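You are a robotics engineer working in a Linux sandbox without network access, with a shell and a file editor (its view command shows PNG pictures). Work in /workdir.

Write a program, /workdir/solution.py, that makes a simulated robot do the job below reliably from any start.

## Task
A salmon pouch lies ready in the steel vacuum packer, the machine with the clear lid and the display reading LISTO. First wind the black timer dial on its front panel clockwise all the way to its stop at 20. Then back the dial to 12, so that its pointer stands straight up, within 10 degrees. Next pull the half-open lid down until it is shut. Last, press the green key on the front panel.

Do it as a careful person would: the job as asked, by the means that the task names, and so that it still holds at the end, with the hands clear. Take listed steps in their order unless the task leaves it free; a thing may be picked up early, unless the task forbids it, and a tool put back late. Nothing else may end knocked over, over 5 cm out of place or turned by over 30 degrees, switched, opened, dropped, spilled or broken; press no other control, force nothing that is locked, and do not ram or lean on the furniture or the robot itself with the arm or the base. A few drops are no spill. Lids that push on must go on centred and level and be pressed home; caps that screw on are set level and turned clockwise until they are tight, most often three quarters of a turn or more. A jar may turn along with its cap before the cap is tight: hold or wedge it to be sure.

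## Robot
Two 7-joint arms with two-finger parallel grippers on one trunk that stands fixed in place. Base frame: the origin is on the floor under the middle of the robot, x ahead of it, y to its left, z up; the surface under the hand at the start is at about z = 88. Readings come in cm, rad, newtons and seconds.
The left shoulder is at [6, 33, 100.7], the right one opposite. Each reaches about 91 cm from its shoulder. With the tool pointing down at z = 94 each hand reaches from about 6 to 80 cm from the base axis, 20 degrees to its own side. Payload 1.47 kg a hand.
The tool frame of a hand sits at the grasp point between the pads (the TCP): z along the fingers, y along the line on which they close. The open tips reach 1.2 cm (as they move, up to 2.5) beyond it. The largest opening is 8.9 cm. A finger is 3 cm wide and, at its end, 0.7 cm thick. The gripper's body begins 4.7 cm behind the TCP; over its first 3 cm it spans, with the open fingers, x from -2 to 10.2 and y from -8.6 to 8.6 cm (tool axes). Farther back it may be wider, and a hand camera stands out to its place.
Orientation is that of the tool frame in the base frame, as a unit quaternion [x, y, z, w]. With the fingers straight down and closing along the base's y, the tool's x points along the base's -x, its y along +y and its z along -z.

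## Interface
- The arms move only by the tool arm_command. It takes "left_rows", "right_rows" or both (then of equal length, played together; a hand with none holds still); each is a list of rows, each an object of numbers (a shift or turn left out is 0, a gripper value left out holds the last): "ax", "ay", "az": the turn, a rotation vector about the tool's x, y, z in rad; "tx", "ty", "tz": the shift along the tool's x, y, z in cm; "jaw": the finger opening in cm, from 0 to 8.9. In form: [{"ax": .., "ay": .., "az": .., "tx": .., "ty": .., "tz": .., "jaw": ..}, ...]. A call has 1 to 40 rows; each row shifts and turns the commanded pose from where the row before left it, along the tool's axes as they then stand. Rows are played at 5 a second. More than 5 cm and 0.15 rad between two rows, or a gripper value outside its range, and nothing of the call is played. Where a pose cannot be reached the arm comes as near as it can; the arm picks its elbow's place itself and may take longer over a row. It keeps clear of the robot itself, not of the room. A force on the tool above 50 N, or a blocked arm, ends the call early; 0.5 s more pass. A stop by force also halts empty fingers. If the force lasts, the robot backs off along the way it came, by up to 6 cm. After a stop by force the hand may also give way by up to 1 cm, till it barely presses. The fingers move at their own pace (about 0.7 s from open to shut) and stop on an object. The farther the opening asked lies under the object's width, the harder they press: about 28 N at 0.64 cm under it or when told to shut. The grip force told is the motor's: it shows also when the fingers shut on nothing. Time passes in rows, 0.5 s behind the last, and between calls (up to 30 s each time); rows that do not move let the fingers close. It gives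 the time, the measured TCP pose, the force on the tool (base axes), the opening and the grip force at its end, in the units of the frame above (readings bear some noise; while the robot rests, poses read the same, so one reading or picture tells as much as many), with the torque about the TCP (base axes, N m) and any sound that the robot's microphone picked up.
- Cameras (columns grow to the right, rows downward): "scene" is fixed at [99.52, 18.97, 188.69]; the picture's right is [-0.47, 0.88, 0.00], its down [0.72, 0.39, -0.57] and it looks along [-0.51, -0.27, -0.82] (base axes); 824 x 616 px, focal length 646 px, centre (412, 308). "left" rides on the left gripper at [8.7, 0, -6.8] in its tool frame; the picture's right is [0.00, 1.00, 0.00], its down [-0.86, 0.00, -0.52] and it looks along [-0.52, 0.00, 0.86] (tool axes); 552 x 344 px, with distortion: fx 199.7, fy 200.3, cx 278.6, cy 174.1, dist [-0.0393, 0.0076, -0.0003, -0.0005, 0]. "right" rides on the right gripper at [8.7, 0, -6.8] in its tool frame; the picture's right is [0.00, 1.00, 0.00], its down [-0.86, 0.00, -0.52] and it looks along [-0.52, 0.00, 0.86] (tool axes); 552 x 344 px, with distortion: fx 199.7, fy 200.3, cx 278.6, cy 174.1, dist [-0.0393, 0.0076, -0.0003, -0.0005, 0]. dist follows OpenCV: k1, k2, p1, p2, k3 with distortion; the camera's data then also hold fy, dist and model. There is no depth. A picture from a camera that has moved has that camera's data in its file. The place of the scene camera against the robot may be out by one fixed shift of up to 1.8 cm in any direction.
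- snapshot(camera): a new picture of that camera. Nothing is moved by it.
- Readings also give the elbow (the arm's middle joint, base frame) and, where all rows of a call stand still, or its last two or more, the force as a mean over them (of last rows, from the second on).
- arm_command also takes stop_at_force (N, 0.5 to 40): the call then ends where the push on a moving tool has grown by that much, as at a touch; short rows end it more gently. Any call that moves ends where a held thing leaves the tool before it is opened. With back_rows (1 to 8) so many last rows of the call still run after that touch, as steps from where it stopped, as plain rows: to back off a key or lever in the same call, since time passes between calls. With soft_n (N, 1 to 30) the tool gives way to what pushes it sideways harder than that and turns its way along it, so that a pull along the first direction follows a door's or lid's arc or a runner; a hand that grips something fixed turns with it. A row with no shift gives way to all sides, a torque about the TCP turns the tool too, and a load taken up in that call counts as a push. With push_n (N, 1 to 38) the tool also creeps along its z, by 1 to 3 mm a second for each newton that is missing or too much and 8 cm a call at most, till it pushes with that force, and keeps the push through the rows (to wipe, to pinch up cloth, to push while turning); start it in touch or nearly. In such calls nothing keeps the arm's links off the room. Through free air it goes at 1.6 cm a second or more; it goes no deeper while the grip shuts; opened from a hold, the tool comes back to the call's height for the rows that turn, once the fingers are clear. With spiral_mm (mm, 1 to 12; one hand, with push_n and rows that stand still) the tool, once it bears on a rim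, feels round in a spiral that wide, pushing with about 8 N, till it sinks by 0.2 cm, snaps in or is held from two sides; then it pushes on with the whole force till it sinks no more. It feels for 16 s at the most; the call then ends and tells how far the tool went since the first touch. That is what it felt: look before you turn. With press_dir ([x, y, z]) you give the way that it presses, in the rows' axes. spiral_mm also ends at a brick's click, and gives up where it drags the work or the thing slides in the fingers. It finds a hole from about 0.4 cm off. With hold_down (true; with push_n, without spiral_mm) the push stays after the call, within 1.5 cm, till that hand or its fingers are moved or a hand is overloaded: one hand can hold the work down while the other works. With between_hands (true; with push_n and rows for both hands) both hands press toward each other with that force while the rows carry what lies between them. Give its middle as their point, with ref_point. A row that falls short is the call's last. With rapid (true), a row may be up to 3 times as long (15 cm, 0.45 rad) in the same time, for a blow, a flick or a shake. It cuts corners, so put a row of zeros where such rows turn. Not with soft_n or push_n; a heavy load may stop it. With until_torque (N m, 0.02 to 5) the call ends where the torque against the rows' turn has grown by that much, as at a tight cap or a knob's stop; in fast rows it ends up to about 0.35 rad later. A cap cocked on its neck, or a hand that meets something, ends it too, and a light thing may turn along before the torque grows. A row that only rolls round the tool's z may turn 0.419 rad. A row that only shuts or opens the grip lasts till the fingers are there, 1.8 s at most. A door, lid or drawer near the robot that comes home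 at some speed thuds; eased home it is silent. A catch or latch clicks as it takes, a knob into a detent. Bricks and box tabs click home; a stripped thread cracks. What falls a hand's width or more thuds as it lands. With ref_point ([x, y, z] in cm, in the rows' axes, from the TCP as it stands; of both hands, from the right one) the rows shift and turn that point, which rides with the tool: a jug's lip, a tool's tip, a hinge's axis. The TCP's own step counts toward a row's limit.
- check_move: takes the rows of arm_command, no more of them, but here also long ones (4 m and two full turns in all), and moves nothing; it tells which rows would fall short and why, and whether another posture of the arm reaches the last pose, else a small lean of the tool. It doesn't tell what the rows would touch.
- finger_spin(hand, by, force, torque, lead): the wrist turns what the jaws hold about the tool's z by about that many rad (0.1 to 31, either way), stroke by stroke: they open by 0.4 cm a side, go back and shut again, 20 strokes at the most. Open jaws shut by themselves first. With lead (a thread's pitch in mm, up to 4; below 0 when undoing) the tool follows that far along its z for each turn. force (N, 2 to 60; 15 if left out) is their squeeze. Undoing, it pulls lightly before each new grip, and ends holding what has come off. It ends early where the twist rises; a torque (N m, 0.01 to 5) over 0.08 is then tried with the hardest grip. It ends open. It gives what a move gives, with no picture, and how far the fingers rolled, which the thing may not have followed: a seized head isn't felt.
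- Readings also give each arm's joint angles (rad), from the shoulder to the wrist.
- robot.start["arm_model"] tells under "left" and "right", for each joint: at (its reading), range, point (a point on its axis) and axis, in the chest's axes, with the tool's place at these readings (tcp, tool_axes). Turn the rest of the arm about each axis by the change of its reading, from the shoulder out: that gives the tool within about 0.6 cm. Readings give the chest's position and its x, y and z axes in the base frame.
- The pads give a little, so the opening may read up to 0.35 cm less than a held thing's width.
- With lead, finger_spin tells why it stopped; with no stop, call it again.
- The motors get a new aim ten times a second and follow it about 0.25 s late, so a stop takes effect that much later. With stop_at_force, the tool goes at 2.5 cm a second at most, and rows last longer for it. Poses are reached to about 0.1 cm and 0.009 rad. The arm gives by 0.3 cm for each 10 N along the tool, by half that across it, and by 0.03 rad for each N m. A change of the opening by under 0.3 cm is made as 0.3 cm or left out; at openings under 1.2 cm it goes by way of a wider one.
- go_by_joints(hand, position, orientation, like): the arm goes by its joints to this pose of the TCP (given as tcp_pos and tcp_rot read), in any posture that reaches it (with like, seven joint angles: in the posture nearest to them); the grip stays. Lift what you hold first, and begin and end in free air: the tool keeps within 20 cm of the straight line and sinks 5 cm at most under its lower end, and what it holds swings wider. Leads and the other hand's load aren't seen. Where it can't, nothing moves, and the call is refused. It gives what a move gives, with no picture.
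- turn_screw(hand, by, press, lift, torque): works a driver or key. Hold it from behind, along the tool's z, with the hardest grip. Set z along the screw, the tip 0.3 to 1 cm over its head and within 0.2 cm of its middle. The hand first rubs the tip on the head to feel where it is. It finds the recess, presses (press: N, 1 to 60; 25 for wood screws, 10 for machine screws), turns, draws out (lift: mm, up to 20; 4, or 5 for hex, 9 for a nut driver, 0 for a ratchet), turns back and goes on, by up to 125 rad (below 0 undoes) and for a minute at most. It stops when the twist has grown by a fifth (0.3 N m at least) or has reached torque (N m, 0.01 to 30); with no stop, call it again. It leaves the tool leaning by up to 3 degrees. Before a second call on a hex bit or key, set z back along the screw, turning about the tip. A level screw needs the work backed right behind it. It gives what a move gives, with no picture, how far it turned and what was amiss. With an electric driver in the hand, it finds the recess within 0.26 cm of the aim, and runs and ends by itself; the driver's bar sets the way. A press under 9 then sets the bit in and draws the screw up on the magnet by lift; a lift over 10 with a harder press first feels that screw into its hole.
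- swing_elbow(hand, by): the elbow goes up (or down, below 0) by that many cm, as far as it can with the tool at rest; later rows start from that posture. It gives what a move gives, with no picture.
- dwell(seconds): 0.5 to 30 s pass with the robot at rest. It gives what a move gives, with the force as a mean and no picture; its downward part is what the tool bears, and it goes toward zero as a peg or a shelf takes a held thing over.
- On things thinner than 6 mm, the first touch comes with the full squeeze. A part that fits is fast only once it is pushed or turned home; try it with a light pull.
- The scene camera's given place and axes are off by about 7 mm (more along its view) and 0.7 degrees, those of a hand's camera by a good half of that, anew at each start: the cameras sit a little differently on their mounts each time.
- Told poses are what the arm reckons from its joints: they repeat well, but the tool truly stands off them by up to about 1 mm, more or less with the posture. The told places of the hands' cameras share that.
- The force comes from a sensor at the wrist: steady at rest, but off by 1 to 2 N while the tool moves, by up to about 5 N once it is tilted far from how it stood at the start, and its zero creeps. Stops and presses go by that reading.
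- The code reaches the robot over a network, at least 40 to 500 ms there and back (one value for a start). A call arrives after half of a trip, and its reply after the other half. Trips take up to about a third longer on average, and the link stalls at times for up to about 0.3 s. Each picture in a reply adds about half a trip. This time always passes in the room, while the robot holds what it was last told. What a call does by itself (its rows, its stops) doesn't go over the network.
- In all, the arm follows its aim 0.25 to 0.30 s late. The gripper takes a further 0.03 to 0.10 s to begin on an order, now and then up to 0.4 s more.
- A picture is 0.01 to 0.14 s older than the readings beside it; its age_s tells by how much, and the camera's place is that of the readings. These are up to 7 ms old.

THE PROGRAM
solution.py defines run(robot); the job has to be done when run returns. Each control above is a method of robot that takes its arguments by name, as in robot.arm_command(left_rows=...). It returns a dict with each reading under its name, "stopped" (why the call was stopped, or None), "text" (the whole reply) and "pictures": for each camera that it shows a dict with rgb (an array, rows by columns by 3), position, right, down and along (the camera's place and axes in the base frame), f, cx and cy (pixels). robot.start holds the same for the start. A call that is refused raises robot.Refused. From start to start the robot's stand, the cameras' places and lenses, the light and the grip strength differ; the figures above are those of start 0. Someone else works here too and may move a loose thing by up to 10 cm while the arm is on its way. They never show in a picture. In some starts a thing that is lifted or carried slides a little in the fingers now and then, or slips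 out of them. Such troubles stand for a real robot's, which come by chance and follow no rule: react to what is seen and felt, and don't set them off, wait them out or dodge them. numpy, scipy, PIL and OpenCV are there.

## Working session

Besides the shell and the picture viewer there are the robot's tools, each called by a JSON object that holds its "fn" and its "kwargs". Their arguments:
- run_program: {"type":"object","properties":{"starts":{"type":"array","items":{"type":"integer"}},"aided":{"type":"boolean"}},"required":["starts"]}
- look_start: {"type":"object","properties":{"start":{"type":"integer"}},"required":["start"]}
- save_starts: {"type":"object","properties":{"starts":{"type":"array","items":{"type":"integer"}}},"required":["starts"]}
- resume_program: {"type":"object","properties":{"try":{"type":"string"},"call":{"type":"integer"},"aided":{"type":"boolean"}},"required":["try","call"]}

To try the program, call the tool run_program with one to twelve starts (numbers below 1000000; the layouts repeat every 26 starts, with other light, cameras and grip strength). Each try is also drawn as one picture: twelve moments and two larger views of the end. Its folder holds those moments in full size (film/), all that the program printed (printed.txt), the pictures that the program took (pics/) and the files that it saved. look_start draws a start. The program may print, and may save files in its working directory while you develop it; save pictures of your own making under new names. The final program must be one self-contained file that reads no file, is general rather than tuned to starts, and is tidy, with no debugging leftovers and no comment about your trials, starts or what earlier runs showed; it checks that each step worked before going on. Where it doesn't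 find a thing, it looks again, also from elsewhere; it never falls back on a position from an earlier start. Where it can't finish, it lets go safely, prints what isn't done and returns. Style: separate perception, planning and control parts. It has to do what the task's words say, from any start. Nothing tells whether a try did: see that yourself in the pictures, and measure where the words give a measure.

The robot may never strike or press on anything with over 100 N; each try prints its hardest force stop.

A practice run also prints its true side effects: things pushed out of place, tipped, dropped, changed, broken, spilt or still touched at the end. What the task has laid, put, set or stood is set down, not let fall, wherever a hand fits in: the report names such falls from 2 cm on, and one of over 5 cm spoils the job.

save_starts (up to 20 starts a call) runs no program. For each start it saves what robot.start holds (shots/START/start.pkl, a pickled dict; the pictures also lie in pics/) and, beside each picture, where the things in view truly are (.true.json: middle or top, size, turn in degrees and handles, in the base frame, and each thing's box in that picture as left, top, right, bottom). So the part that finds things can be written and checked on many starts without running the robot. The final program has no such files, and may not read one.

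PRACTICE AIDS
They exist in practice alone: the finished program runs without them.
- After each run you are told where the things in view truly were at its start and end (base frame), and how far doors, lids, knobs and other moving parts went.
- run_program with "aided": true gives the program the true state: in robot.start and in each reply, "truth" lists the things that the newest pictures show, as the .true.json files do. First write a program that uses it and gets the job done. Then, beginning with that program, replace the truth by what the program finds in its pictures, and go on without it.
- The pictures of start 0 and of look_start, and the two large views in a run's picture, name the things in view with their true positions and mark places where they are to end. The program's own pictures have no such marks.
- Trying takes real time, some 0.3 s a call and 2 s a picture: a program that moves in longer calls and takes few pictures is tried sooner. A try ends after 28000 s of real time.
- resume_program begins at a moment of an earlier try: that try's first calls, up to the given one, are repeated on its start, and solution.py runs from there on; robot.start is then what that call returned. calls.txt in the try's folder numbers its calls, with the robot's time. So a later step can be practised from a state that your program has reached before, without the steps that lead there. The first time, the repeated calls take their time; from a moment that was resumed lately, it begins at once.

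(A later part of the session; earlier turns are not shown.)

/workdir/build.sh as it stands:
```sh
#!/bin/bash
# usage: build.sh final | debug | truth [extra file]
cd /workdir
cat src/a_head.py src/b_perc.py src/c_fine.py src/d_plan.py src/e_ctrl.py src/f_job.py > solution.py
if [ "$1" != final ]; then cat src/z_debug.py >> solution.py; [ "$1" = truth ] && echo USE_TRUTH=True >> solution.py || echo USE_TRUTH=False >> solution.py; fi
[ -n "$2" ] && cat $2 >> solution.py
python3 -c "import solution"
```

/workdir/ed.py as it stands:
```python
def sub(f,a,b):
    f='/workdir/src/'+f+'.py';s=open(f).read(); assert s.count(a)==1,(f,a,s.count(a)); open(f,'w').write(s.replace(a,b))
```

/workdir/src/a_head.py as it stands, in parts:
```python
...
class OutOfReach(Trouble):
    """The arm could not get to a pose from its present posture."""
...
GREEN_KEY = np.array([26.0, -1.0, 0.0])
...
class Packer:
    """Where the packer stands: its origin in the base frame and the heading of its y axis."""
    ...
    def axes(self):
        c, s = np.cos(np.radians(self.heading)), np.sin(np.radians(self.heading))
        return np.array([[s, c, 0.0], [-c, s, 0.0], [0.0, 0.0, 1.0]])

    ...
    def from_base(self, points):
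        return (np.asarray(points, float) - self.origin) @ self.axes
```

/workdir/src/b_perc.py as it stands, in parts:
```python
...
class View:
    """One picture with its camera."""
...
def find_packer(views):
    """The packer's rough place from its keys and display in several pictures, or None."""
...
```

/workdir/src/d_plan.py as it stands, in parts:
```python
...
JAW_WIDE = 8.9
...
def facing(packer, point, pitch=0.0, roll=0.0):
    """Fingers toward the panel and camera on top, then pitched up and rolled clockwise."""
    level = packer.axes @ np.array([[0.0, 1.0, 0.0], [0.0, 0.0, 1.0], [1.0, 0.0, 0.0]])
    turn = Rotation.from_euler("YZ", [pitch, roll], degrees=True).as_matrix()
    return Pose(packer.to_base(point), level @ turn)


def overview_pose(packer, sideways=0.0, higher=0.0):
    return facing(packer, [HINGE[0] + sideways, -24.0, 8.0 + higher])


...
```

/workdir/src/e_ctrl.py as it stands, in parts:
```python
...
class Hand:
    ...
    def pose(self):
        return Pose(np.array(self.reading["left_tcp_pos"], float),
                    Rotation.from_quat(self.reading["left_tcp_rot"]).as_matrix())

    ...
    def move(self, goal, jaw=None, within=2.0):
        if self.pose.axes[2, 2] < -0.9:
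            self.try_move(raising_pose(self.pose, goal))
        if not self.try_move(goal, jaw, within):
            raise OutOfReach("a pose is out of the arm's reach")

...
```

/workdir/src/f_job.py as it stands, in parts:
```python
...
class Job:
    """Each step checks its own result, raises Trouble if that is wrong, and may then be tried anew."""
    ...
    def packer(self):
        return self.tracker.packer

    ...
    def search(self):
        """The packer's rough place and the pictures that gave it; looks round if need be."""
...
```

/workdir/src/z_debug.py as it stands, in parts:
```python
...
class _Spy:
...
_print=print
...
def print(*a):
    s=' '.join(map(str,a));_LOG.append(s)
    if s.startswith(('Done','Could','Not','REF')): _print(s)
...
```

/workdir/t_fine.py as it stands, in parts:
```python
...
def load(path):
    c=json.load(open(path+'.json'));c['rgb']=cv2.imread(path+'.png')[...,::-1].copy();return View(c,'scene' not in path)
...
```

```bash
cd /workdir && cat > t_exc.py <<'EOF'
import numpy as np,kin,pickle
exec(''.join(open(f'src/{f}.py').read() for f in ('a_head','d_plan')))
np.set_printoptions(precision=2,suppress=True,linewidth=200)
def exc(q0,q1):
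    P=np.array([kin.fk(q0+(q1-q0)*t)[0] for t in np.linspace(0,1,31)])
    a,b=P[0],P[-1];d=b-a;t=np.clip((P-a)@d/max(d@d,1e-9),0,1)
    return round(np.linalg.norm(P-a-t[:,None]*d,axis=1).max(),1),round(min(a[2],b[2])-P[:,2].min(),1),P[15]
if __name__=='__main__':
  for s in (0,1,2,3,6,8,11):
    d=pickle.load(open(f'shots/{s}/start.pkl','rb'));print(s,d['left_joint angles'],d['left_tcp_pos'],d['chest position'])
  q0=np.array(d['left_joint angles'])
  for q in ([-1.2,1.3,1.6,2.8,-0.1,-0.9,-1.3],[-0.8,1.5,1.7,2.7,0.1,-1.1,-1.5],[-0.75,1.0,1.25,2.5,-0.35,-1.0,-0.75],[0,-0.4,0.4,2.7,2.7,0.9,-2.7],[2.2,-1.3,-1.6,2.6,0,-0.9,-1.3]):
    print(q,exc(q0,np.array(q)))
  qr=np.array([1.1,-0.7,-0.6,2.2,0.05,0.8,-0.6])
  for q in ([-0.75,1.0,1.25,2.5,-0.35,-1.0,-0.75],[-1.2,1.3,1.6,2.8,-0.1,-0.9,-1.3],[-.75,.4,1.0,2.7,-.5,-1.2,-.2]):
    print('from raising',q,exc(qr,np.array(q)))
  for qa in ([2.4,-.4,-2.1,2.7,-.5,-1.2,-.2],[2.3,-1,-1.7,2.6,-.2,-1,-.9]):
   for qb in ([-.74,.4,1.04,2.7,-.5,-1.2,-.2],[-.84,1,1.44,2.6,-.2,-1,-.9],[-1.2,1.3,1.6,2.8,-0.1,-0.9,-1.3]):
    print('in place',qa[1],qb[1],exc(np.array(qa),np.array(qb)))
EOF
python3 t_exc.py
```

```text
0 [1.562, -0.915, -0.569, 1.688, -0.559, 2.203, -2.304] [32.73, 33.01, 122.99] [-0.0, -0.01, 100.73]
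1 [1.564, -0.915, -0.569, 1.689, -0.557, 2.204, -2.304] [32.66, 32.99, 122.94] [-0.02, -0.02, 100.68]
2 [1.564, -0.915, -0.569, 1.688, -0.559, 2.203, -2.304] [32.71, 33.0, 122.96] [0.01, -0.0, 100.7]
3 [1.562, -0.915, -0.569, 1.688, -0.559, 2.204, -2.304] [32.68, 33.02, 122.96] [0.0, 0.02, 100.69]
6 [1.564, -0.915, -0.569, 1.688, -0.559, 2.203, -2.306] [32.71, 32.99, 122.97] [-0.02, 0.01, 100.7]
8 [1.562, -0.915, -0.569, 1.688, -0.559, 2.203, -2.304] [32.7, 33.01, 122.95] [-0.01, -0.01, 100.7]
11 [1.564, -0.915, -0.569, 1.688, -0.559, 2.203, -2.304] [32.69, 33.01, 122.96] [0.03, -0.01, 100.69]
[-1.2, 1.3, 1.6, 2.8, -0.1, -0.9, -1.3] (np.float64(33.0), np.float64(28.0), array([44.32,  3.16, 84.49]))
[-0.8, 1.5, 1.7, 2.7, 0.1, -1.1, -1.5] (np.float64(36.7), np.float64(27.8), array([35.91, -8.99, 83.39]))
[-0.75, 1.0, 1.25, 2.5, -0.35, -1.0, -0.75] (np.float64(19.7), np.float64(14.8), array([49.85, -3.05, 99.01]))
[0, -0.4, 0.4, 2.7, 2.7, 0.9, -2.7] (np.float64(36.4), np.float64(0.0), array([ 14.41,  -1.14, 125.59]))
[2.2, -1.3, -1.6, 2.6, 0, -0.9, -1.3] (np.float64(15.8), np.float64(0.0), array([ 48.49,   5.6 , 119.94]))
from raising [-0.75, 1.0, 1.25, 2.5, -0.35, -1.0, -0.75] (np.float64(15.5), np.float64(14.7), array([56.57,  3.5 , 93.52]))
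from raising [-1.2, 1.3, 1.6, 2.8, -0.1, -0.9, -1.3] (np.float64(30.0), np.float64(28.7), array([49.76,  9.29, 79.55]))
from raising [-0.75, 0.4, 1.0, 2.7, -0.5, -1.2, -0.2] (np.float64(7.3), np.float64(4.5), array([ 57.51,   9.69, 107.06]))
in place -0.4 0.4 (np.float64(11.0), np.float64(3.7), array([ 48.32,   6.98, 110.35]))
in place -0.4 1 (np.float64(22.0), np.float64(20.4), array([48.99,  2.29, 95.21]))
in place -0.4 1.3 (np.float64(33.1), np.float64(31.3), array([47.82, 10.61, 82.98]))
in place -1 0.4 (np.float64(27.5), np.float64(1.2), array([ 44.72,   6.51, 125.62]))
in place -1 1 (np.float64(24.0), np.float64(14.1), array([ 47.79,  -1.58, 111.29]))
in place -1 1.3 (np.float64(26.8), np.float64(25.1), array([50.21,  4.67, 97.45]))
```

```bash
cd /workdir && cat > /tmp/x1.py <<'EOF'

def run(robot):
    spy=_Spy(robot);_SPY[:]=[spy];job=Job(spy);h=job.hand
    pk=find_packer([View(p,n!='scene') for n,p in robot.start['pictures'].items()])
    def gbj(goal,like,tag):
        t=h.reading['time_s']
        try:
            h.reading=robot.go_by_joints(hand='left',position=goal.position.tolist(),orientation=Rotation.from_matrix(goal.axes).as_quat().tolist(),like=like)
            _print(tag,round(h.reading['time_s']-t,1),np.round(h.reading['left_joint angles'],2),h.reading.get('stopped'))
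        except robot.Refused as e: _print(tag,'refused',e)
    def mirror(q): return [float(x) for x in (q[0]-np.pi,-q[1],q[2]+np.pi,*q[3:])]
    goal=facing(pk,[12.,-28.,16.],-5.)
    h.move(goal);_print('A',np.round(h.reading['left_joint angles'],2))
    h.reading=robot.swing_elbow(hand='left',by=15.);_print('up',np.round(h.reading['left_joint angles'],2),h.reading['left_elbow'])
    like=mirror(h.reading['left_joint angles'])
    for k in range(2): gbj(goal,like,'mirror')
    h.move(overview_pose(pk));_print('ov',np.round(h.reading['left_joint angles'],2))
    h.move(goal)
    gbj(h.home,h.home_posture,'home')
    for k in range(2): gbj(goal,[-0.8,1.0,1.4,2.6,-0.2,-1.0,-0.9],'direct')
EOF
./build.sh debug /tmp/x1.py
```

```text
(no output)
```

{"fn": "run_program", "kwargs": {"starts": [0,1,2,8,11,5], "aided": true}}

```text
start 0: the program ran to its end; ended at 28 s after 10 calls; force stops 0; side effects: none; picture: runs/009_start0/film.png
truly, at the start (base frame, cm): vacuum time dial middle [78.7, -0.9, 96.5], turned to 0.0 degrees (shut 0.0, open 180.0); vacuum packer lid middle [87.7, -31.2, 123.0], turned to 25.0 degrees (shut 0.0, open 60.0); vacuum start key middle [61.0, -19.9, 96.5], slid to -0.0 (shut 0.0, open 0.5); vacuum stop key middle [56.4, -24.5, 96.5], slid to -0.0 (shut 0.0, open 0.5); ice bowl middle [30.8, -52.0, 92.5], turned 45.0 degrees
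truly, at the end (base frame, cm): vacuum time dial middle [78.7, -0.9, 96.5], turned to 0.0 degrees (shut 0.0, open 180.0); vacuum packer lid middle [87.7, -31.2, 123.0], turned to 25.0 degrees (shut 0.0, open 60.0); vacuum start key middle [61.0, -19.9, 96.5], slid to -0.0 (shut 0.0, open 0.5); vacuum stop key middle [56.4, -24.5, 96.5], slid to -0.0 (shut 0.0, open 0.5); ice bowl middle [30.8, -52.0, 92.5], turned 45.0 degrees; packing counter first drawer middle [70.5, 0.2, 75.3], slid to 0.0 (shut 0.0, open 34.0)
truly, parts that move: vacuum time dial turns from 0 (shut) to 180 (open) degrees: 0 at the start, 0 to 0 on the way, 0 at the end; vacuum packer lid turns from 0 (shut) to 60 (open) degrees: 25 at the start, 25 to 25 on the way, 25 at the end; vacuum start key slides from 0 (shut) to 5 (open) mm: -0 at the start, -0 to -0 on the way, -0 at the end; vacuum stop key slides from 0 (shut) to 5 (open) mm: -0 at the start, -0 to -0 on the way, -0 at the end; packing counter first drawer slides from 0 (shut) to 340 (open) mm: 0 at the start, 0 to 0 on the way, 0 at the end
A [ 1.74 -0.87 -1.17  2.69  0.07 -0.6  -0.84]
up [ 1.31 -0.23 -1.13  2.59 -0.78 -0.84  0.28] [9.39, 38.69, 129.69]
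mirror 4.6 [-1.74  0.29  1.95  2.6  -0.74 -0.81  0.2 ] None
mirror 1.0 [-1.74  0.29  1.95  2.6  -0.74 -0.81  0.2 ] None
ov [-1.85 -0.53  2.07  2.5  -0.44 -1.45  0.56]
home 5.1 [ 1.52 -0.9  -0.57  1.69 -0.54  2.18 -2.33] None
direct 4.1 [-0.13 -0.48  0.44  2.51  2.28  0.72 -2.24] None
direct 1.0 [-0.13 -0.48  0.44  2.51  2.28  0.72 -2.24] None

start 1: the program ran to its end; ended at 27 s after 10 calls; force stops 0; side effects: none; picture: runs/009_start1/film.png
truly, at the start (base frame, cm): vacuum time dial middle [78.7, 6.2, 96.5], turned to 0.0 degrees (shut 0.0, open 180.0); vacuum packer lid middle [87.7, -24.1, 123.0], turned to 25.0 degrees (shut 0.0, open 60.0); vacuum start key middle [61.0, -12.9, 96.5], slid to -0.0 (shut 0.0, open 0.5); ice bowl middle [30.8, -45.0, 92.5], turned 45.0 degrees; vacuum stop key middle [56.4, -17.5, 96.5], slid to -0.0 (shut 0.0, open 0.5)
truly, at the end (base frame, cm): vacuum time dial middle [78.7, 6.2, 96.5], turned to 0.0 degrees (shut 0.0, open 180.0); vacuum packer lid middle [87.7, -24.1, 123.0], turned to 25.0 degrees (shut 0.0, open 60.0); vacuum start key middle [61.0, -12.9, 96.5], slid to -0.0 (shut 0.0, open 0.5); ice bowl middle [30.8, -45.0, 92.5], turned 45.0 degrees; vacuum stop key middle [56.4, -17.5, 96.5], slid to -0.0 (shut 0.0, open 0.5); packing counter first drawer middle [70.5, 7.3, 75.3], slid to 0.0 (shut 0.0, open 34.0)
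truly, parts that move: vacuum time dial turns from 0 (shut) to 180 (open) degrees: 0 at the start, 0 to 0 on the way, 0 at the end; vacuum packer lid turns from 0 (shut) to 60 (open) degrees: 25 at the start, 25 to 25 on the way, 25 at the end; vacuum start key slides from 0 (shut) to 5 (open) mm: -0 at the start, -0 to -0 on the way, -0 at the end; vacuum stop key slides from 0 (shut) to 5 (open) mm: -0 at the start, -0 to -0 on the way, -0 at the end; packing counter first drawer slides from 0 (shut) to 340 (open) mm: 0 at the start, 0 to 0 on the way, 0 at the end
A [ 1.5  -1.04 -1.14  2.79  0.03 -0.48 -0.94]
up [ 0.94 -0.16 -1.02  2.61 -1.02 -1.    0.42] [8.39, 37.3, 130.1]
mirror 4.4 [-2.16  0.18  2.08  2.62 -1.02 -0.98  0.42] None
mirror 1.0 [-2.16  0.18  2.08  2.62 -1.02 -0.98  0.41] None
ov [-2.16 -0.45  2.23  2.58 -0.59 -1.55  0.44]
home 4.8 [ 1.53 -0.9  -0.57  1.69 -0.55  2.19 -2.33] None
direct 3.9 [-0.03 -0.53  0.17  2.62  2.12  0.78 -2.24] None
direct 0.8 [-0.03 -0.53  0.18  2.61  2.12  0.78 -2.24] None

start 2: the program ran to its end; ended at 27 s after 10 calls; force stops 0; side effects: none; picture: runs/009_start2/film.png
truly, at the start (base frame, cm): vacuum time dial middle [75.1, 2.6, 96.5], turned to 0.0 degrees (shut 0.0, open 180.0); vacuum packer lid middle [84.2, -27.6, 123.0], turned to 25.0 degrees (shut 0.0, open 60.0); vacuum start key middle [57.4, -16.4, 96.5], slid to -0.0 (shut 0.0, open 0.5); vacuum stop key middle [52.8, -21.0, 96.5], slid to -0.0 (shut 0.0, open 0.5); ice bowl middle [27.3, -48.5, 92.5], turned 45.0 degrees
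truly, at the end (base frame, cm): vacuum time dial middle [75.1, 2.6, 96.5], turned to 0.0 degrees (shut 0.0, open 180.0); vacuum packer lid middle [84.2, -27.6, 123.0], turned to 25.0 degrees (shut 0.0, open 60.0); vacuum start key middle [57.4, -16.4, 96.5], slid to -0.0 (shut 0.0, open 0.5); vacuum stop key middle [52.8, -21.0, 96.5], slid to -0.0 (shut 0.0, open 0.5); ice bowl middle [27.3, -48.5, 92.5], turned 45.0 degrees; packing counter first drawer middle [67.0, 3.7, 75.3], slid to 0.0 (shut 0.0, open 34.0)
truly, parts that move: vacuum time dial turns from 0 (shut) to 180 (open) degrees: 0 at the start, 0 to 0 on the way, 0 at the end; vacuum packer lid turns from 0 (shut) to 60 (open) degrees: 25 at the start, 25 to 25 on the way, 25 at the end; vacuum start key slides from 0 (shut) to 5 (open) mm: -0 at the start, -0 to -0 on the way, -0 at the end; vacuum stop key slides from 0 (shut) to 5 (open) mm: -0 at the start, -0 to -0 on the way, -0 at the end; packing counter first drawer slides from 0 (shut) to 340 (open) mm: 0 at the start, 0 to 0 on the way, 0 at the end
A [ 1.52 -0.92 -1.02  2.87  0.05 -0.6  -0.8 ]
up [ 0.48 -0.24 -0.42  2.74 -0.88 -0.97  0.4 ] [4.89, 36.0, 130.3]
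mirror 4.4 [-2.48  0.27  2.55  2.74 -0.85 -0.93  0.34] None
mirror 0.8 [-2.48  0.27  2.55  2.74 -0.85 -0.93  0.34] None
ov [-2.31 -0.23  2.6   2.72 -0.47 -1.42  0.21]
home 5.7 [ 1.53 -0.89 -0.57  1.69 -0.55  2.19 -2.34] None
direct 3.8 [-0.12 -0.69  0.39  2.68  2.21  0.76 -2.13] None
direct 0.8 [-0.12 -0.7   0.4   2.68  2.22  0.75 -2.13] None

start 8: the program ran to its end; ended at 27 s after 10 calls; force stops 0; side effects: none; picture: runs/009_start8/film.png
truly, at the start (base frame, cm): vacuum time dial middle [82.2, 2.6, 96.5], turned to 0.0 degrees (shut 0.0, open 180.0); vacuum packer lid middle [91.3, -27.6, 123.0], turned to 25.0 degrees (shut 0.0, open 60.0); vacuum start key middle [64.5, -16.4, 96.5], slid to -0.0 (shut 0.0, open 0.5); ice bowl middle [34.4, -48.5, 92.5], turned 45.0 degrees; vacuum stop key middle [59.9, -21.0, 96.5], slid to -0.0 (shut 0.0, open 0.5)
truly, at the end (base frame, cm): vacuum time dial middle [82.2, 2.6, 96.5], turned to 0.0 degrees (shut 0.0, open 180.0); vacuum packer lid middle [91.3, -27.6, 123.0], turned to 25.0 degrees (shut 0.0, open 60.0); vacuum start key middle [64.5, -16.4, 96.5], slid to -0.0 (shut 0.0, open 0.5); ice bowl middle [34.4, -48.5, 92.5], turned 45.0 degrees; vacuum stop key middle [59.9, -21.0, 96.5], slid to -0.0 (shut 0.0, open 0.5); packing counter first drawer middle [74.0, 3.7, 75.3], slid to 0.0 (shut 0.0, open 34.0)
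truly, parts that move: vacuum time dial turns from 0 (shut) to 180 (open) degrees: 0 at the start, 0 to 0 on the way, 0 at the end; vacuum packer lid turns from 0 (shut) to 60 (open) degrees: 25 at the start, 25 to 25 on the way, 25 at the end; vacuum start key slides from 0 (shut) to 5 (open) mm: -0 at the start, -0 to -0 on the way, -0 at the end; vacuum stop key slides from 0 (shut) to 5 (open) mm: -0 at the start, -0 to -0 on the way, -0 at the end; packing counter first drawer slides from 0 (shut) to 340 (open) mm: 0 at the start, 0 to 0 on the way, 0 at the end
A [ 1.8  -0.97 -1.28  2.61  0.07 -0.55 -0.98]
up [ 1.85 -0.2  -1.76  2.46 -0.89 -0.89  0.34] [12.79, 37.99, 129.19]
mirror 4.5 [-1.26  0.19  1.35  2.46 -0.89 -0.9   0.35] None
mirror 1.0 [-1.26  0.19  1.35  2.46 -0.89 -0.9   0.35] None
ov [-0.67  0.62  1.01  2.49 -0.54 -1.06 -0.3 ]
home 4.4 [ 1.52 -0.9  -0.57  1.69 -0.54  2.18 -2.33] None
direct 4.2 [ 0.11 -0.31  0.14  2.42  2.23  0.7  -2.37] None
direct 1.1 [ 0.11 -0.31  0.14  2.42  2.23  0.7  -2.37] None

start 11: the program ran to its end; ended at 27 s after 10 calls; force stops 0; side effects: none; picture: runs/009_start11/film.png
truly, at the start (base frame, cm): vacuum time dial middle [82.2, 2.6, 96.5], turned to 0.0 degrees (shut 0.0, open 180.0); vacuum packer lid middle [91.3, -27.6, 123.0], turned to 25.0 degrees (shut 0.0, open 60.0); vacuum start key middle [64.5, -16.4, 96.5], slid to -0.0 (shut 0.0, open 0.5); ice bowl middle [34.4, -48.5, 92.5], turned 45.0 degrees; vacuum stop key middle [59.9, -21.0, 96.5], slid to -0.0 (shut 0.0, open 0.5)
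truly, at the end (base frame, cm): vacuum time dial middle [82.2, 2.6, 96.5], turned to 0.0 degrees (shut 0.0, open 180.0); vacuum packer lid middle [91.3, -27.6, 123.0], turned to 25.0 degrees (shut 0.0, open 60.0); vacuum start key middle [64.5, -16.4, 96.5], slid to -0.0 (shut 0.0, open 0.5); ice bowl middle [34.4, -48.5, 92.5], turned 45.0 degrees; vacuum stop key middle [59.9, -21.0, 96.5], slid to -0.0 (shut 0.0, open 0.5); packing counter first drawer middle [74.0, 3.7, 75.3], slid to 0.0 (shut 0.0, open 34.0)
truly, parts that move: vacuum time dial turns from 0 (shut) to 180 (open) degrees: 0 at the start, 0 to 0 on the way, 0 at the end; vacuum packer lid turns from 0 (shut) to 60 (open) degrees: 25 at the start, 25 to 25 on the way, 25 at the end; vacuum start key slides from 0 (shut) to 5 (open) mm: -0 at the start, -0 to -0 on the way, -0 at the end; vacuum stop key slides from 0 (shut) to 5 (open) mm: -0 at the start, -0 to -0 on the way, -0 at the end; packing counter first drawer slides from 0 (shut) to 340 (open) mm: 0 at the start, 0 to 0 on the way, 0 at the end
A [ 1.75 -0.94 -1.25  2.63  0.05 -0.54 -0.92]
up [ 1.64 -0.09 -1.6   2.47 -0.92 -0.95  0.46] [11.41, 35.41, 129.9]
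mirror 4.5 [-1.48  0.09  1.52  2.47 -0.93 -0.96  0.45] None
mirror 0.9 [-1.47  0.09  1.51  2.47 -0.93 -0.96  0.45] None
ov [-0.72  0.58  1.06  2.52 -0.51 -1.07 -0.29]
home 4.5 [ 1.53 -0.9  -0.57  1.69 -0.54  2.19 -2.33] None
direct 4.0 [ 0.03 -0.36  0.21  2.45  2.22  0.7  -2.31] None
direct 1.0 [ 0.03 -0.36  0.21  2.45  2.22  0.7  -2.31] None

start 5: the program ran to its end; ended at 31 s after 10 calls; force stops 0; side effects: none; picture: runs/009_start5/film.png
truly, at the start (base frame, cm): vacuum time dial middle [75.1, 2.6, 96.5], turned to 0.0 degrees (shut 0.0, open 180.0); vacuum packer lid middle [84.2, -27.6, 123.0], turned to 25.0 degrees (shut 0.0, open 60.0); vacuum start key middle [57.4, -16.4, 96.5], slid to -0.0 (shut 0.0, open 0.5); vacuum stop key middle [52.8, -21.0, 96.5], slid to -0.0 (shut 0.0, open 0.5); ice bowl middle [27.3, -48.5, 92.5], turned 45.0 degrees
truly, at the end (base frame, cm): vacuum time dial middle [75.1, 2.6, 96.5], turned to 0.0 degrees (shut 0.0, open 180.0); vacuum packer lid middle [84.2, -27.6, 123.0], turned to 25.0 degrees (shut 0.0, open 60.0); vacuum start key middle [57.4, -16.4, 96.5], slid to -0.0 (shut 0.0, open 0.5); vacuum stop key middle [52.8, -21.0, 96.5], slid to -0.0 (shut 0.0, open 0.5); ice bowl middle [27.3, -48.5, 92.5], turned 45.0 degrees; packing counter first drawer middle [67.0, 3.7, 75.3], slid to 0.0 (shut 0.0, open 34.0)
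truly, parts that move: vacuum time dial turns from 0 (shut) to 180 (open) degrees: 0 at the start, 0 to 0 on the way, 0 at the end; vacuum packer lid turns from 0 (shut) to 60 (open) degrees: 25 at the start, 25 to 25 on the way, 25 at the end; vacuum start key slides from 0 (shut) to 5 (open) mm: -0 at the start, -0 to -0 on the way, -0 at the end; vacuum stop key slides from 0 (shut) to 5 (open) mm: -0 at the start, -0 to -0 on the way, -0 at the end; packing counter first drawer slides from 0 (shut) to 340 (open) mm: 0 at the start, 0 to 0 on the way, 0 at the end
A [ 1.49 -0.95 -1.02  2.85  0.06 -0.56 -0.81]
up [ 0.77 -0.3  -0.71  2.73 -0.9  -0.9   0.35] [4.9, 38.79, 129.9]
mirror 4.9 [-2.24  0.34  2.32  2.74 -0.86 -0.85  0.28] None
mirror 1.3 [-2.24  0.35  2.32  2.74 -0.86 -0.85  0.28] None
ov [-2.13 -0.28  2.37  2.7  -0.5  -1.45  0.28]
home 5.8 [ 1.52 -0.9  -0.57  1.69 -0.54  2.19 -2.33] None
direct 4.2 [-0.08 -0.67  0.34  2.68  2.2   0.74 -2.15] None
direct 1.2 [-0.08 -0.67  0.34  2.67  2.19  0.74 -2.15] None
```

```bash
cd /workdir && cat > t_ready.py <<'EOF'
from t_exc import *
from scipy.optimize import least_squares
q0=np.array([1.562,-0.915,-0.569,1.688,-0.559,2.203,-2.304])
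def ikj2(pose,j2,g):
    def f(u):
        q=np.r_[u[0],j2,u[1:]];P,Q,_=kin.fk(q)
        return np.r_[P-pose.position,30*Rotation.from_matrix(Q@pose.axes.T).as_rotvec()]
    r=least_squares(f,np.delete(g,1),method='lm');return np.r_[r.x[0],j2,r.x[1:]],np.linalg.norm(r.fun)
out=[]
for pos in ((52,12,112),(55,15,112),(55,18,118),(56,12,118),(58,22,112),(54,8,108),(56,16,124)):
  for hd in (-45,-30):
    for pitch in (0,-12):
      for j2 in (.5,.7,.9):
        p=facing(Packer(np.array(pos,float),hd),np.zeros(3),pitch)
        q,e=ikj2(p,j2,np.array([-.75,.7,1.2,2.5,-.4,-1,-.5]))
        if e<.05: out.append((exc(q0,q),pos,hd,pitch,q))
for o in sorted(out,key=lambda o:o[0][0]+2*o[0][1])[:45]: print(float(o[0][0]),float(o[0][1]),*o[1:])
EOF
python3 t_ready.py
```

```text
19.3 3.7 (56, 16, 124) -45 -12 [-1.62  0.5   1.86  1.84 -2.32 -0.46  1.77]
17.8 7.6 (54, 8, 108) -30 0 [-0.78  0.5   1.39  2.61  0.06 -1.17 -0.51]
16.9 8.1 (58, 22, 112) -45 -12 [-1.51  0.5   1.41  2.18 -1.63 -0.62  0.8 ]
13.2 10.5 (54, 8, 108) -45 0 [-0.95  0.5   1.27  2.57 -0.54 -0.98 -0.21]
14.9 9.7 (58, 22, 112) -45 0 [-1.32  0.5   1.2   2.31 -1.24 -0.88  0.36]
15.7 10.8 (55, 18, 118) -45 -12 [-1.77  0.5   1.81  2.16 -1.79 -0.5   1.11]
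17.4 10.6 (55, 18, 118) -45 -12 [-1.64  0.7   1.84  2.05 -2.31 -0.33  1.56]
15.7 12.1 (58, 22, 112) -45 -12 [-1.54  0.7   1.52  2.15 -1.83 -0.44  0.9 ]
20.0 10.2 (58, 22, 112) -45 -12 [-1.49  0.9   1.67  2.01 -2.56 -0.29  1.58]
20.7 11.1 (54, 8, 108) -30 -12 [-1.11  0.5   1.82  2.61  0.38 -0.85 -0.71]
15.8 14.0 (56, 12, 118) -45 -12 [-1.62  0.5   1.82  2.23 -1.44 -0.37  0.8 ]
15.6 14.7 (54, 8, 108) -45 -12 [-1.31  0.5   1.67  2.59 -0.45 -0.62 -0.22]
22.3 11.6 (54, 8, 108) -30 0 [-0.82  0.7   1.51  2.61  0.12 -1.18 -0.75]
16.5 14.7 (55, 15, 112) -45 0 [-1.38  0.5   1.46  2.52 -0.89 -0.84  0.07]
16.1 15.1 (55, 15, 112) -45 -12 [-1.64  0.5   1.71  2.43 -1.17 -0.51  0.41]
19.1 15.5 (58, 22, 112) -30 0 [-1.51  0.5   1.57  2.59 -0.54 -0.86 -0.17]
25.4 12.6 (54, 8, 108) -30 -12 [-1.01  0.7   1.82  2.58  0.52 -0.93 -0.98]
19.1 16.4 (54, 8, 108) -45 0 [-1.04  0.7   1.44  2.6  -0.42 -0.9  -0.47]
18.8 16.6 (58, 22, 112) -45 0 [-1.44  0.7   1.37  2.34 -1.26 -0.7   0.25]
21.3 16.0 (55, 15, 112) -30 0 [-1.38  0.5   1.75  2.67 -0.14 -0.95 -0.41]
19.4 17.1 (55, 18, 118) -45 0 [-1.68  0.5   1.69  2.39 -1.16 -0.72  0.41]
20.4 16.7 (56, 16, 124) -45 0 [-1.71  0.5   1.82  2.23 -1.27 -0.58  0.64]
18.9 17.5 (52, 12, 112) -45 0 [-1.45  0.5   1.65  2.64 -0.68 -0.85 -0.08]
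22.5 16.5 (52, 12, 112) -30 0 [-1.34  0.5   1.87  2.73  0.05 -1.02 -0.5 ]
19.5 18.0 (56, 12, 118) -45 0 [-1.48  0.5   1.7   2.42 -0.82 -0.67  0.13]
19.9 18.4 (58, 22, 112) -30 -12 [-1.83  0.5   1.89  2.56 -0.58 -0.5  -0.05]
19.3 18.9 (52, 12, 112) -45 -12 [-1.77  0.5   1.94  2.58 -0.88 -0.51  0.19]
27.1 15.1 (54, 8, 108) -30 0 [-0.82  0.9   1.6   2.6   0.17 -1.21 -0.98]
29.9 14.1 (54, 8, 108) -30 -12 [-0.92  0.9   1.84  2.54  0.61 -1.03 -1.22]
21.5 18.8 (54, 8, 108) -45 -12 [-1.28  0.7   1.77  2.61 -0.08 -0.57 -0.64]
23.6 19.5 (55, 15, 112) -30 -12 [-1.74  0.5   2.16  2.66  0.08 -0.58 -0.47]
25.8 19.3 (56, 12, 118) -30 0 [-1.46  0.5   2.    2.55  0.09 -0.79 -0.52]
25.1 19.7 (52, 12, 112) -30 -12 [-1.73  0.5   2.32  2.7   0.33 -0.64 -0.59]
22.4 21.1 (55, 15, 112) -45 0 [-1.42  0.7   1.57  2.56 -0.77 -0.71 -0.17]
27.2 19.2 (52, 12, 112) -30 0 [-1.23  0.7   1.86  2.72  0.18 -1.04 -0.76]
26.5 19.7 (55, 15, 112) -30 0 [-1.31  0.7   1.78  2.68  0.01 -0.94 -0.69]
22.4 22.0 (55, 15, 112) -45 -12 [-1.62  0.7   1.78  2.51 -0.88 -0.36  0.03]
25.1 20.9 (58, 22, 112) -30 0 [-1.51  0.7   1.66  2.62 -0.37 -0.78 -0.45]
24.8 21.3 (54, 8, 108) -45 0 [-1.07  0.9   1.55  2.62 -0.26 -0.84 -0.75]
27.2 20.4 (54, 8, 108) -45 -12 [-1.2   0.9   1.86  2.6   0.32 -0.59 -1.11]
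29.9 19.1 (52, 12, 112) -30 -12 [-1.41  0.7   2.18  2.65  0.65 -0.76 -1.02]
29.3 19.9 (55, 15, 112) -30 -12 [-1.5   0.7   2.11  2.62  0.49 -0.64 -0.96]
34.9 17.2 (56, 12, 118) -30 -12 [-1.35  0.7   2.21  2.37  0.96 -0.63 -1.37]
29.1 20.3 (56, 12, 118) -30 -12 [-1.7   0.5   2.34  2.47  0.57 -0.46 -0.84]
24.2 22.9 (52, 12, 112) -45 0 [-1.43  0.7   1.71  2.68 -0.52 -0.75 -0.35]
```

```bash
cd /workdir && python3 - <<'EOF'
from ed import sub
sub('a_head','DIAL_FOOT_Y = -1.2','DIAL_FOOT_Y = -1.25')
sub('e_ctrl','''MOST_ROWS = 40
''','''MOST_ROWS = 40
UPPER_ARM = 29.0
UPRIGHT_ARM = 0.38          # rad at the second joint; from here the shoulder turns over in little room
''')
sub('e_ctrl','''        self.home = self.pose
        self.home_posture = [float(angle) for angle in self.reading["left_joint angles"]]
''','''        self.home, self.home_posture = self.pose, self.posture
''')
sub('e_ctrl','''    @property
    def tips(self):''','''    @property
    def posture(self):
        return np.array(self.reading["left_joint angles"], float)

    @property
    def tips(self):''')
sub('e_ctrl','''    def go_home(self):
        """Return by the joints to the first pose and posture, which undoes a twisted arm."""
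        self.reading = self.robot.go_by_joints(
            hand="left", position=self.home.position.tolist(), like=self.home_posture,
            orientation=Rotation.from_matrix(self.home.axes).as_quat().tolist())
''','''    def go_by_joints(self, goal, posture):
        """Go to a pose in a given posture; True if the arm did end in that posture."""
        try:
            self.reading = self.robot.go_by_joints(
                hand="left", position=goal.position.tolist(), like=posture.tolist(),
                orientation=Rotation.from_matrix(goal.axes).as_quat().tolist())
        except self.robot.Refused:
            return False
        return np.abs(self.posture - posture).max() < 1.0

    def go_home(self):
        """Return to the first pose and posture, which undoes a twisted arm."""
        self.go_by_joints(self.home, self.home_posture)

    def turn_shoulder_over(self):
        """Take the twin posture in which the first joint has room for reaching across to the right."""
        if self.posture[1] > 0:
            return
        elbow_height = self.reading["left_elbow"][2]
        for _ in range(3):
            rise = UPPER_ARM * (np.cos(UPRIGHT_ARM) - np.cos(self.posture[1]))
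            if rise > 0.5:
                self.reading = self.robot.swing_elbow(hand="left", by=float(0.85 * rise))
        pose, posture = self.pose, self.posture
        if not self.go_by_joints(pose, twin_posture(posture)):
            self.go_by_joints(pose, posture)
        drop = elbow_height - self.reading["left_elbow"][2]
        if drop < -1.0:
            self.reading = self.robot.swing_elbow(hand="left", by=float(drop))
''')
sub('d_plan','''def search_poses(''','''def twin_posture(joints):
    """Other angles of the three shoulder joints that leave the whole arm where it is."""
    return np.array([joints[0] - np.pi, -joints[1], joints[2] + np.pi, *joints[3:]])


def search_poses(''')
sub('f_job','''        self.hand.move(overview_pose(self.packer), JAW_WIDE)

    # Finding''','''        self.hand.move(overview_pose(self.packer), JAW_WIDE)
        self.hand.turn_shoulder_over()

    # Finding''')
sub('f_job','''        # Pictures at different rolls''','''        self.hand.turn_shoulder_over()
        # Pictures at different rolls''')
sub('f_job','''            clicked = self.hand.clicked
''','''            clicked = self.hand.clicked
            if np.abs(self.packer.from_base(self.hand.tips) - GREEN_KEY)[::2].max() > 1.0 and not clicked:
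                raise OutOfReach("the fingers stray from the key")
''')
EOF
./build.sh debug
```

```text
(no output)
```

{"fn": "run_program", "kwargs": {"starts": [6,7,5,11], "aided": true}}

```text
start 6: the program ran to its end; ended at 95 s after 60 calls; force stops 0; side effects: none; picture: runs/010_start6/film.png
truly, at the start (base frame, cm): vacuum time dial middle [78.7, -0.9, 96.5], turned to 0.0 degrees (shut 0.0, open 180.0); vacuum packer lid middle [87.7, -31.2, 123.0], turned to 25.0 degrees (shut 0.0, open 60.0); vacuum start key middle [61.0, -19.9, 96.5], slid to -0.0 (shut 0.0, open 0.5); vacuum stop key middle [56.4, -24.5, 96.5], slid to -0.0 (shut 0.0, open 0.5); ice bowl middle [30.8, -52.0, 92.5], turned 45.0 degrees
truly, at the end (base frame, cm): vacuum time dial middle [78.7, -0.9, 96.5], turned to 90.1 degrees (shut 0.0, open 180.0); vacuum packer lid middle [85.6, -29.0, 113.0], turned to -0.0 degrees (shut 0.0, open 60.0); vacuum start key middle [61.0, -19.9, 96.5], slid to -0.0 (shut 0.0, open 0.5); vacuum stop key middle [56.4, -24.5, 96.5], slid to -0.0 (shut 0.0, open 0.5); packing counter first drawer middle [70.5, 0.2, 75.3], slid to 0.0 (shut 0.0, open 34.0); ice bowl middle [30.8, -52.0, 92.5], turned 45.0 degrees
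truly, parts that move: vacuum time dial turns from 0 (shut) to 180 (open) degrees: 0 at the start, 0 to 180 on the way, 90.1 at the end; vacuum packer lid turns from 0 (shut) to 60 (open) degrees: 25 at the start, -0 to 25 on the way, -0 at the end; vacuum start key slides from 0 (shut) to 5 (open) mm: -0 at the start, -0 to 5 on the way, -0 at the end; vacuum stop key slides from 0 (shut) to 5 (open) mm: -0 at the start, -0 to -0 on the way, -0 at the end; packing counter first drawer slides from 0 (shut) to 340 (open) mm: 0 at the start, 0 to 0 on the way, 0 at the end
Done: find the packer (its dial is at [79.4 -1.7 96.4])
Done: wind the dial to its stop (the stop was felt at 180 degrees)
Done: back the dial to 12 (the pointer is 0.4 degrees off upright)
Done: shut the lid (it stands at 0.1 degrees)
Done: press the green key (the display has changed)

start 7: the program ran to its end; ended at 116 s after 62 calls; force stops 0; side effects: none; picture: runs/010_start7/film.png
truly, at the start (base frame, cm): vacuum time dial middle [78.7, 6.2, 96.5], turned to 0.0 degrees (shut 0.0, open 180.0); vacuum packer lid middle [87.7, -24.1, 123.0], turned to 25.0 degrees (shut 0.0, open 60.0); vacuum start key middle [61.0, -12.9, 96.5], slid to -0.0 (shut 0.0, open 0.5); ice bowl middle [30.8, -45.0, 92.5], turned 45.0 degrees; vacuum stop key middle [56.4, -17.5, 96.5], slid to -0.0 (shut 0.0, open 0.5)
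truly, at the end (base frame, cm): vacuum time dial middle [78.7, 6.2, 96.5], turned to 89.3 degrees (shut 0.0, open 180.0); vacuum packer lid middle [85.6, -22.0, 113.0], turned to -0.0 degrees (shut 0.0, open 60.0); vacuum start key middle [61.0, -12.9, 96.5], slid to -0.0 (shut 0.0, open 0.5); vacuum stop key middle [56.4, -17.5, 96.5], slid to -0.0 (shut 0.0, open 0.5); ice bowl middle [30.8, -45.0, 92.5], turned 45.0 degrees; packing counter first drawer middle [70.5, 7.3, 75.3], slid to 0.0 (shut 0.0, open 34.0)
truly, parts that move: vacuum time dial turns from 0 (shut) to 180 (open) degrees: 0 at the start, 0 to 180 on the way, 89.3 at the end; vacuum packer lid turns from 0 (shut) to 60 (open) degrees: 25 at the start, -0 to 25 on the way, -0 at the end; vacuum start key slides from 0 (shut) to 5 (open) mm: -0 at the start, -0 to 5 on the way, -0 at the end; vacuum stop key slides from 0 (shut) to 5 (open) mm: -0 at the start, -0 to -0 on the way, -0 at the end; packing counter first drawer slides from 0 (shut) to 340 (open) mm: 0 at the start, 0 to 0 on the way, 0 at the end
Done: find the packer (its dial is at [78.8  5.1 96.9])
Done: wind the dial to its stop (the stop was felt at 181 degrees)
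Done: back the dial to 12 (the pointer is 0.2 degrees off upright)
Done: shut the lid (it stands at 0.0 degrees)
Done: press the green key (the display has changed)

start 5: the program ran to its end; ended at 126 s after 61 calls; force stops 0; side effects: none; picture: runs/010_start5/film.png
truly, at the start (base frame, cm): vacuum time dial middle [75.1, 2.6, 96.5], turned to 0.0 degrees (shut 0.0, open 180.0); vacuum packer lid middle [84.2, -27.6, 123.0], turned to 25.0 degrees (shut 0.0, open 60.0); vacuum start key middle [57.4, -16.4, 96.5], slid to -0.0 (shut 0.0, open 0.5); vacuum stop key middle [52.8, -21.0, 96.5], slid to -0.0 (shut 0.0, open 0.5); ice bowl middle [27.3, -48.5, 92.5], turned 45.0 degrees
truly, at the end (base frame, cm): vacuum time dial middle [75.1, 2.6, 96.5], turned to 90.0 degrees (shut 0.0, open 180.0); vacuum packer lid middle [82.1, -25.5, 113.0], turned to -0.0 degrees (shut 0.0, open 60.0); vacuum start key middle [57.4, -16.4, 96.5], slid to -0.0 (shut 0.0, open 0.5); vacuum stop key middle [52.8, -21.0, 96.5], slid to -0.0 (shut 0.0, open 0.5); packing counter first drawer middle [67.0, 3.7, 75.3], slid to 0.0 (shut 0.0, open 34.0); ice bowl middle [27.3, -48.5, 92.5], turned 45.0 degrees
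truly, parts that move: vacuum time dial turns from 0 (shut) to 180 (open) degrees: 0 at the start, 0 to 180 on the way, 90 at the end; vacuum packer lid turns from 0 (shut) to 60 (open) degrees: 25 at the start, -0 to 25 on the way, -0 at the end; vacuum start key slides from 0 (shut) to 5 (open) mm: -0 at the start, -0 to 5 on the way, -0 at the end; vacuum stop key slides from 0 (shut) to 5 (open) mm: -0 at the start, -0 to -0 on the way, -0 at the end; packing counter first drawer slides from 0 (shut) to 340 (open) mm: 0 at the start, 0 to 0 on the way, 0 at the end
Done: find the packer (its dial is at [76.2  1.5 96.5])
Done: wind the dial to its stop (the stop was felt at 180 degrees)
Done: back the dial to 12 (the pointer is 0.3 degrees off upright)
Done: shut the lid (it stands at 0.1 degrees)
Done: press the green key (the display has changed)

start 11: the program ran to its end; ended at 112 s after 61 calls; force stops 0; side effects: none; picture: runs/010_start11/film.png
truly, at the start (base frame, cm): vacuum time dial middle [82.2, 2.6, 96.5], turned to 0.0 degrees (shut 0.0, open 180.0); vacuum packer lid middle [91.3, -27.6, 123.0], turned to 25.0 degrees (shut 0.0, open 60.0); vacuum start key middle [64.5, -16.4, 96.5], slid to -0.0 (shut 0.0, open 0.5); ice bowl middle [34.4, -48.5, 92.5], turned 45.0 degrees; vacuum stop key middle [59.9, -21.0, 96.5], slid to -0.0 (shut 0.0, open 0.5)
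truly, at the end (base frame, cm): vacuum time dial middle [82.2, 2.6, 96.5], turned to 89.9 degrees (shut 0.0, open 180.0); vacuum packer lid middle [89.1, -25.5, 113.0], turned to -0.0 degrees (shut 0.0, open 60.0); vacuum start key middle [64.5, -16.4, 96.5], slid to -0.0 (shut 0.0, open 0.5); vacuum stop key middle [59.9, -21.0, 96.5], slid to -0.0 (shut 0.0, open 0.5); packing counter first drawer middle [74.0, 3.7, 75.3], slid to 0.0 (shut 0.0, open 34.0); ice bowl middle [34.4, -48.5, 92.5], turned 45.0 degrees
truly, parts that move: vacuum time dial turns from 0 (shut) to 180 (open) degrees: 0 at the start, 0 to 180 on the way, 89.9 at the end; vacuum packer lid turns from 0 (shut) to 60 (open) degrees: 25 at the start, -0 to 25 on the way, -0 at the end; vacuum start key slides from 0 (shut) to 5 (open) mm: -0 at the start, -0 to 5 on the way, -0 at the end; vacuum stop key slides from 0 (shut) to 5 (open) mm: -0 at the start, -0 to -0 on the way, -0 at the end; packing counter first drawer slides from 0 (shut) to 340 (open) mm: 0 at the start, 0 to 0 on the way, 0 at the end
Done: find the packer (its dial is at [82.9  1.9 96.5])
Done: wind the dial to its stop (the stop was felt at 180 degrees)
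Done: back the dial to 12 (the pointer is 0.3 degrees off upright)
Done: shut the lid (it stands at 0.0 degrees)
Done: press the green key (the display has changed)
```

```bash
cd /workdir && cat > lg.py <<'EOF'
import re,sys,numpy as np
np.set_printoptions(precision=1,suppress=True,linewidth=250)
for r in sys.argv[1:]:
    L=open(r+'/log.txt').read().split('\n');print('==',r)
    Q=[];late=False
    for l in L:
        m=re.search(r' q \[([^\]]*)\]',l)
        if m:
            q=np.array(m.group(1).split(),float)
            if 'turn_shoulder' in l: print('  ',l.split(' n=')[0].split('/')[-1],re.search(r'p \[[^\]]*\]',l).group(0),q,l[m.end():][:100])
            elif late: Q.append(q)
            if 'out of reach' in l: print('   !!',l[:60],l[m.end():][:200])
        if l.startswith('Done: find'): late=True
        if 'fit' in l and not late or 'touch' in l or 'after' in l: print(l)
    Q=np.array(Q);print('   min',Q.min(0),'max',Q.max(0))
EOF
python3 lg.py runs/010_*
```

```text
== runs/010_start11
   fit True 48 [-0.18  0.04 -0.5 ] 1.03 [-0. -0. -0.] [ 0.31  0.35 -0.58]
   turn_shoulder_over p [ 15.54 -23.73   8.07] [ 2.5 -0.5 -2.2  2.5 -0.5 -1.1 -0.2] 
   turn_shoulder_over p [ 15.54 -23.77   8.06] [ 2.7 -0.4 -2.4  2.5 -0.5 -1.2 -0.1] 
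   go_by_joints p [ 15.57 -23.8    8.12] [-0.4  0.4  0.7  2.5 -0.6 -1.2 -0.1] 
   turn_shoulder_over p [ 15.54 -23.78   8.09] [-1.   1.1  1.5  2.6 -0.2 -0.9 -1. ] 
   fit True 33 [ 0.05 -0.37 -0.  ] 0.41 [ 0.19 -0.25 -0.6 ] [ 0.13  0.38 -0.21]
   touch est [ 0.1  -0.85  0.03] true [ 0.16 -1.26  0.02]
   after [ 0.06 -0.02 -0.01] 0.05 [ 0.26 -0.41 -0.25]
   min [-1.2  0.8  1.1  1.2 -1.3 -1.1 -1.6] max [-0.   1.7  1.9  2.6  0.4 -0.3 -0. ]
== runs/010_start5
   fit True 48 [0.38 0.12 0.31] 0.47 [-0. -0. -0.] [ 0.09  0.13 -0.21]
   turn_shoulder_over p [ 15.25 -24.22   7.89] [ 2.3 -0.5 -1.9  2.8 -0.4 -1.2 -0.3] 
   turn_shoulder_over p [ 15.26 -24.23   7.87] [ 2.3 -0.4 -1.9  2.8 -0.4 -1.2 -0.3] 
   turn_shoulder_over p [ 15.22 -24.23   7.87] [ 2.3 -0.4 -2.   2.8 -0.5 -1.2 -0.2] 
   go_by_joints p [ 15.24 -24.27   7.84] [-0.8  0.4  1.1  2.8 -0.4 -1.2 -0.2] 
   turn_shoulder_over p [ 15.22 -24.23   7.85] [-1.   1.   1.5  2.8 -0.2 -1.  -0.9] 
   fit True 32 [ 0.09  0.26 -0.01] 0.4 [-0.19  0.13  0.32] [-0.03 -0.04 -0.13]
   touch est [ 0.02 -1.6  -0.08] true [ 0.04 -1.23 -0.06]
   after [0.03 0.02 0.02] -0.0 [-0.15  0.36  0.17]
   min [-1.5  0.7  0.7  1.5 -0.8 -1.3 -1.7] max [ 0.   1.7  2.2  2.8  0.3 -0.5  0.2]
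== runs/010_start6
   fit True 45 [-0.16 -0.13 -0.45] 1.38 [-0. -0. -0.] [ 0.12  0.31 -0.51]
   turn_shoulder_over p [ 15.54 -23.     7.83] [ 2.6 -0.5 -2.1  2.6 -0.4 -1.2 -0.3] 
   turn_shoulder_over p [ 15.54 -23.     7.82] [ 2.8 -0.4 -2.3  2.6 -0.4 -1.2 -0.2] 
   go_by_joints p [ 15.54 -23.02   7.8 ] [-0.4  0.4  0.8  2.6 -0.4 -1.2 -0.2] 
   turn_shoulder_over p [ 15.55 -23.02   7.81] [-0.8  1.   1.4  2.6 -0.2 -1.  -0.9] 
   fit True 32 [ 0.08 -0.16 -0.14] 0.7 [ 0.22 -0.09 -0.2 ] [ 0.21  0.32 -0.03]
   touch est [-0.05 -1.16 -0.02] true [-0.02 -1.23 -0.04]
   after [ 0.03  0.02 -0.03] 0.07 [0.07 0.   0.01]
   min [-1.3  0.6  0.7  1.3 -0.9 -1.2 -1.6] max [ 0.1  1.7  2.   2.6  0.3 -0.4  0.2]
== runs/010_start7
   fit True 48 [ 0.61 -0.63  0.44] -0.6 [-0. -0. -0.] [ 0.02  0.33 -0.54]
   turn_shoulder_over p [ 16.14 -24.18   8.77] [ 2.1 -0.5 -1.9  2.7 -0.6 -1.1 -0.3] 
   turn_shoulder_over p [ 15.97 -24.2    8.82] [ 2.2 -0.4 -2.   2.7 -0.6 -1.1 -0.2] 
   turn_shoulder_over p [ 16.02 -24.18   8.8 ] [ 2.2 -0.4 -2.   2.7 -0.6 -1.1 -0.1] 
   go_by_joints p [ 15.99 -24.18   8.81] [-0.9  0.4  1.1  2.7 -0.6 -1.2 -0.1] 
   turn_shoulder_over p [ 16.   -24.19   8.81] [-1.2  1.1  1.6  2.8 -0.2 -0.9 -1. ] 
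   fit True 32 [ 0.62 -0.53  0.36] -0.45 [-0.09  0.04  0.09] [ 0.08  0.49 -0.65]
   touch est [-0.03 -0.88 -0.01] true [ 0.43 -1.14  0.34]
   after [0.48 0.1  0.35] -0.49 [-0.03 -0.13  0.69]
   min [-1.5  0.9  0.9  1.5 -1.1 -1.2 -1.7] max [-0.1  1.7  2.1  2.7  0.3 -0.3  0.2]
```

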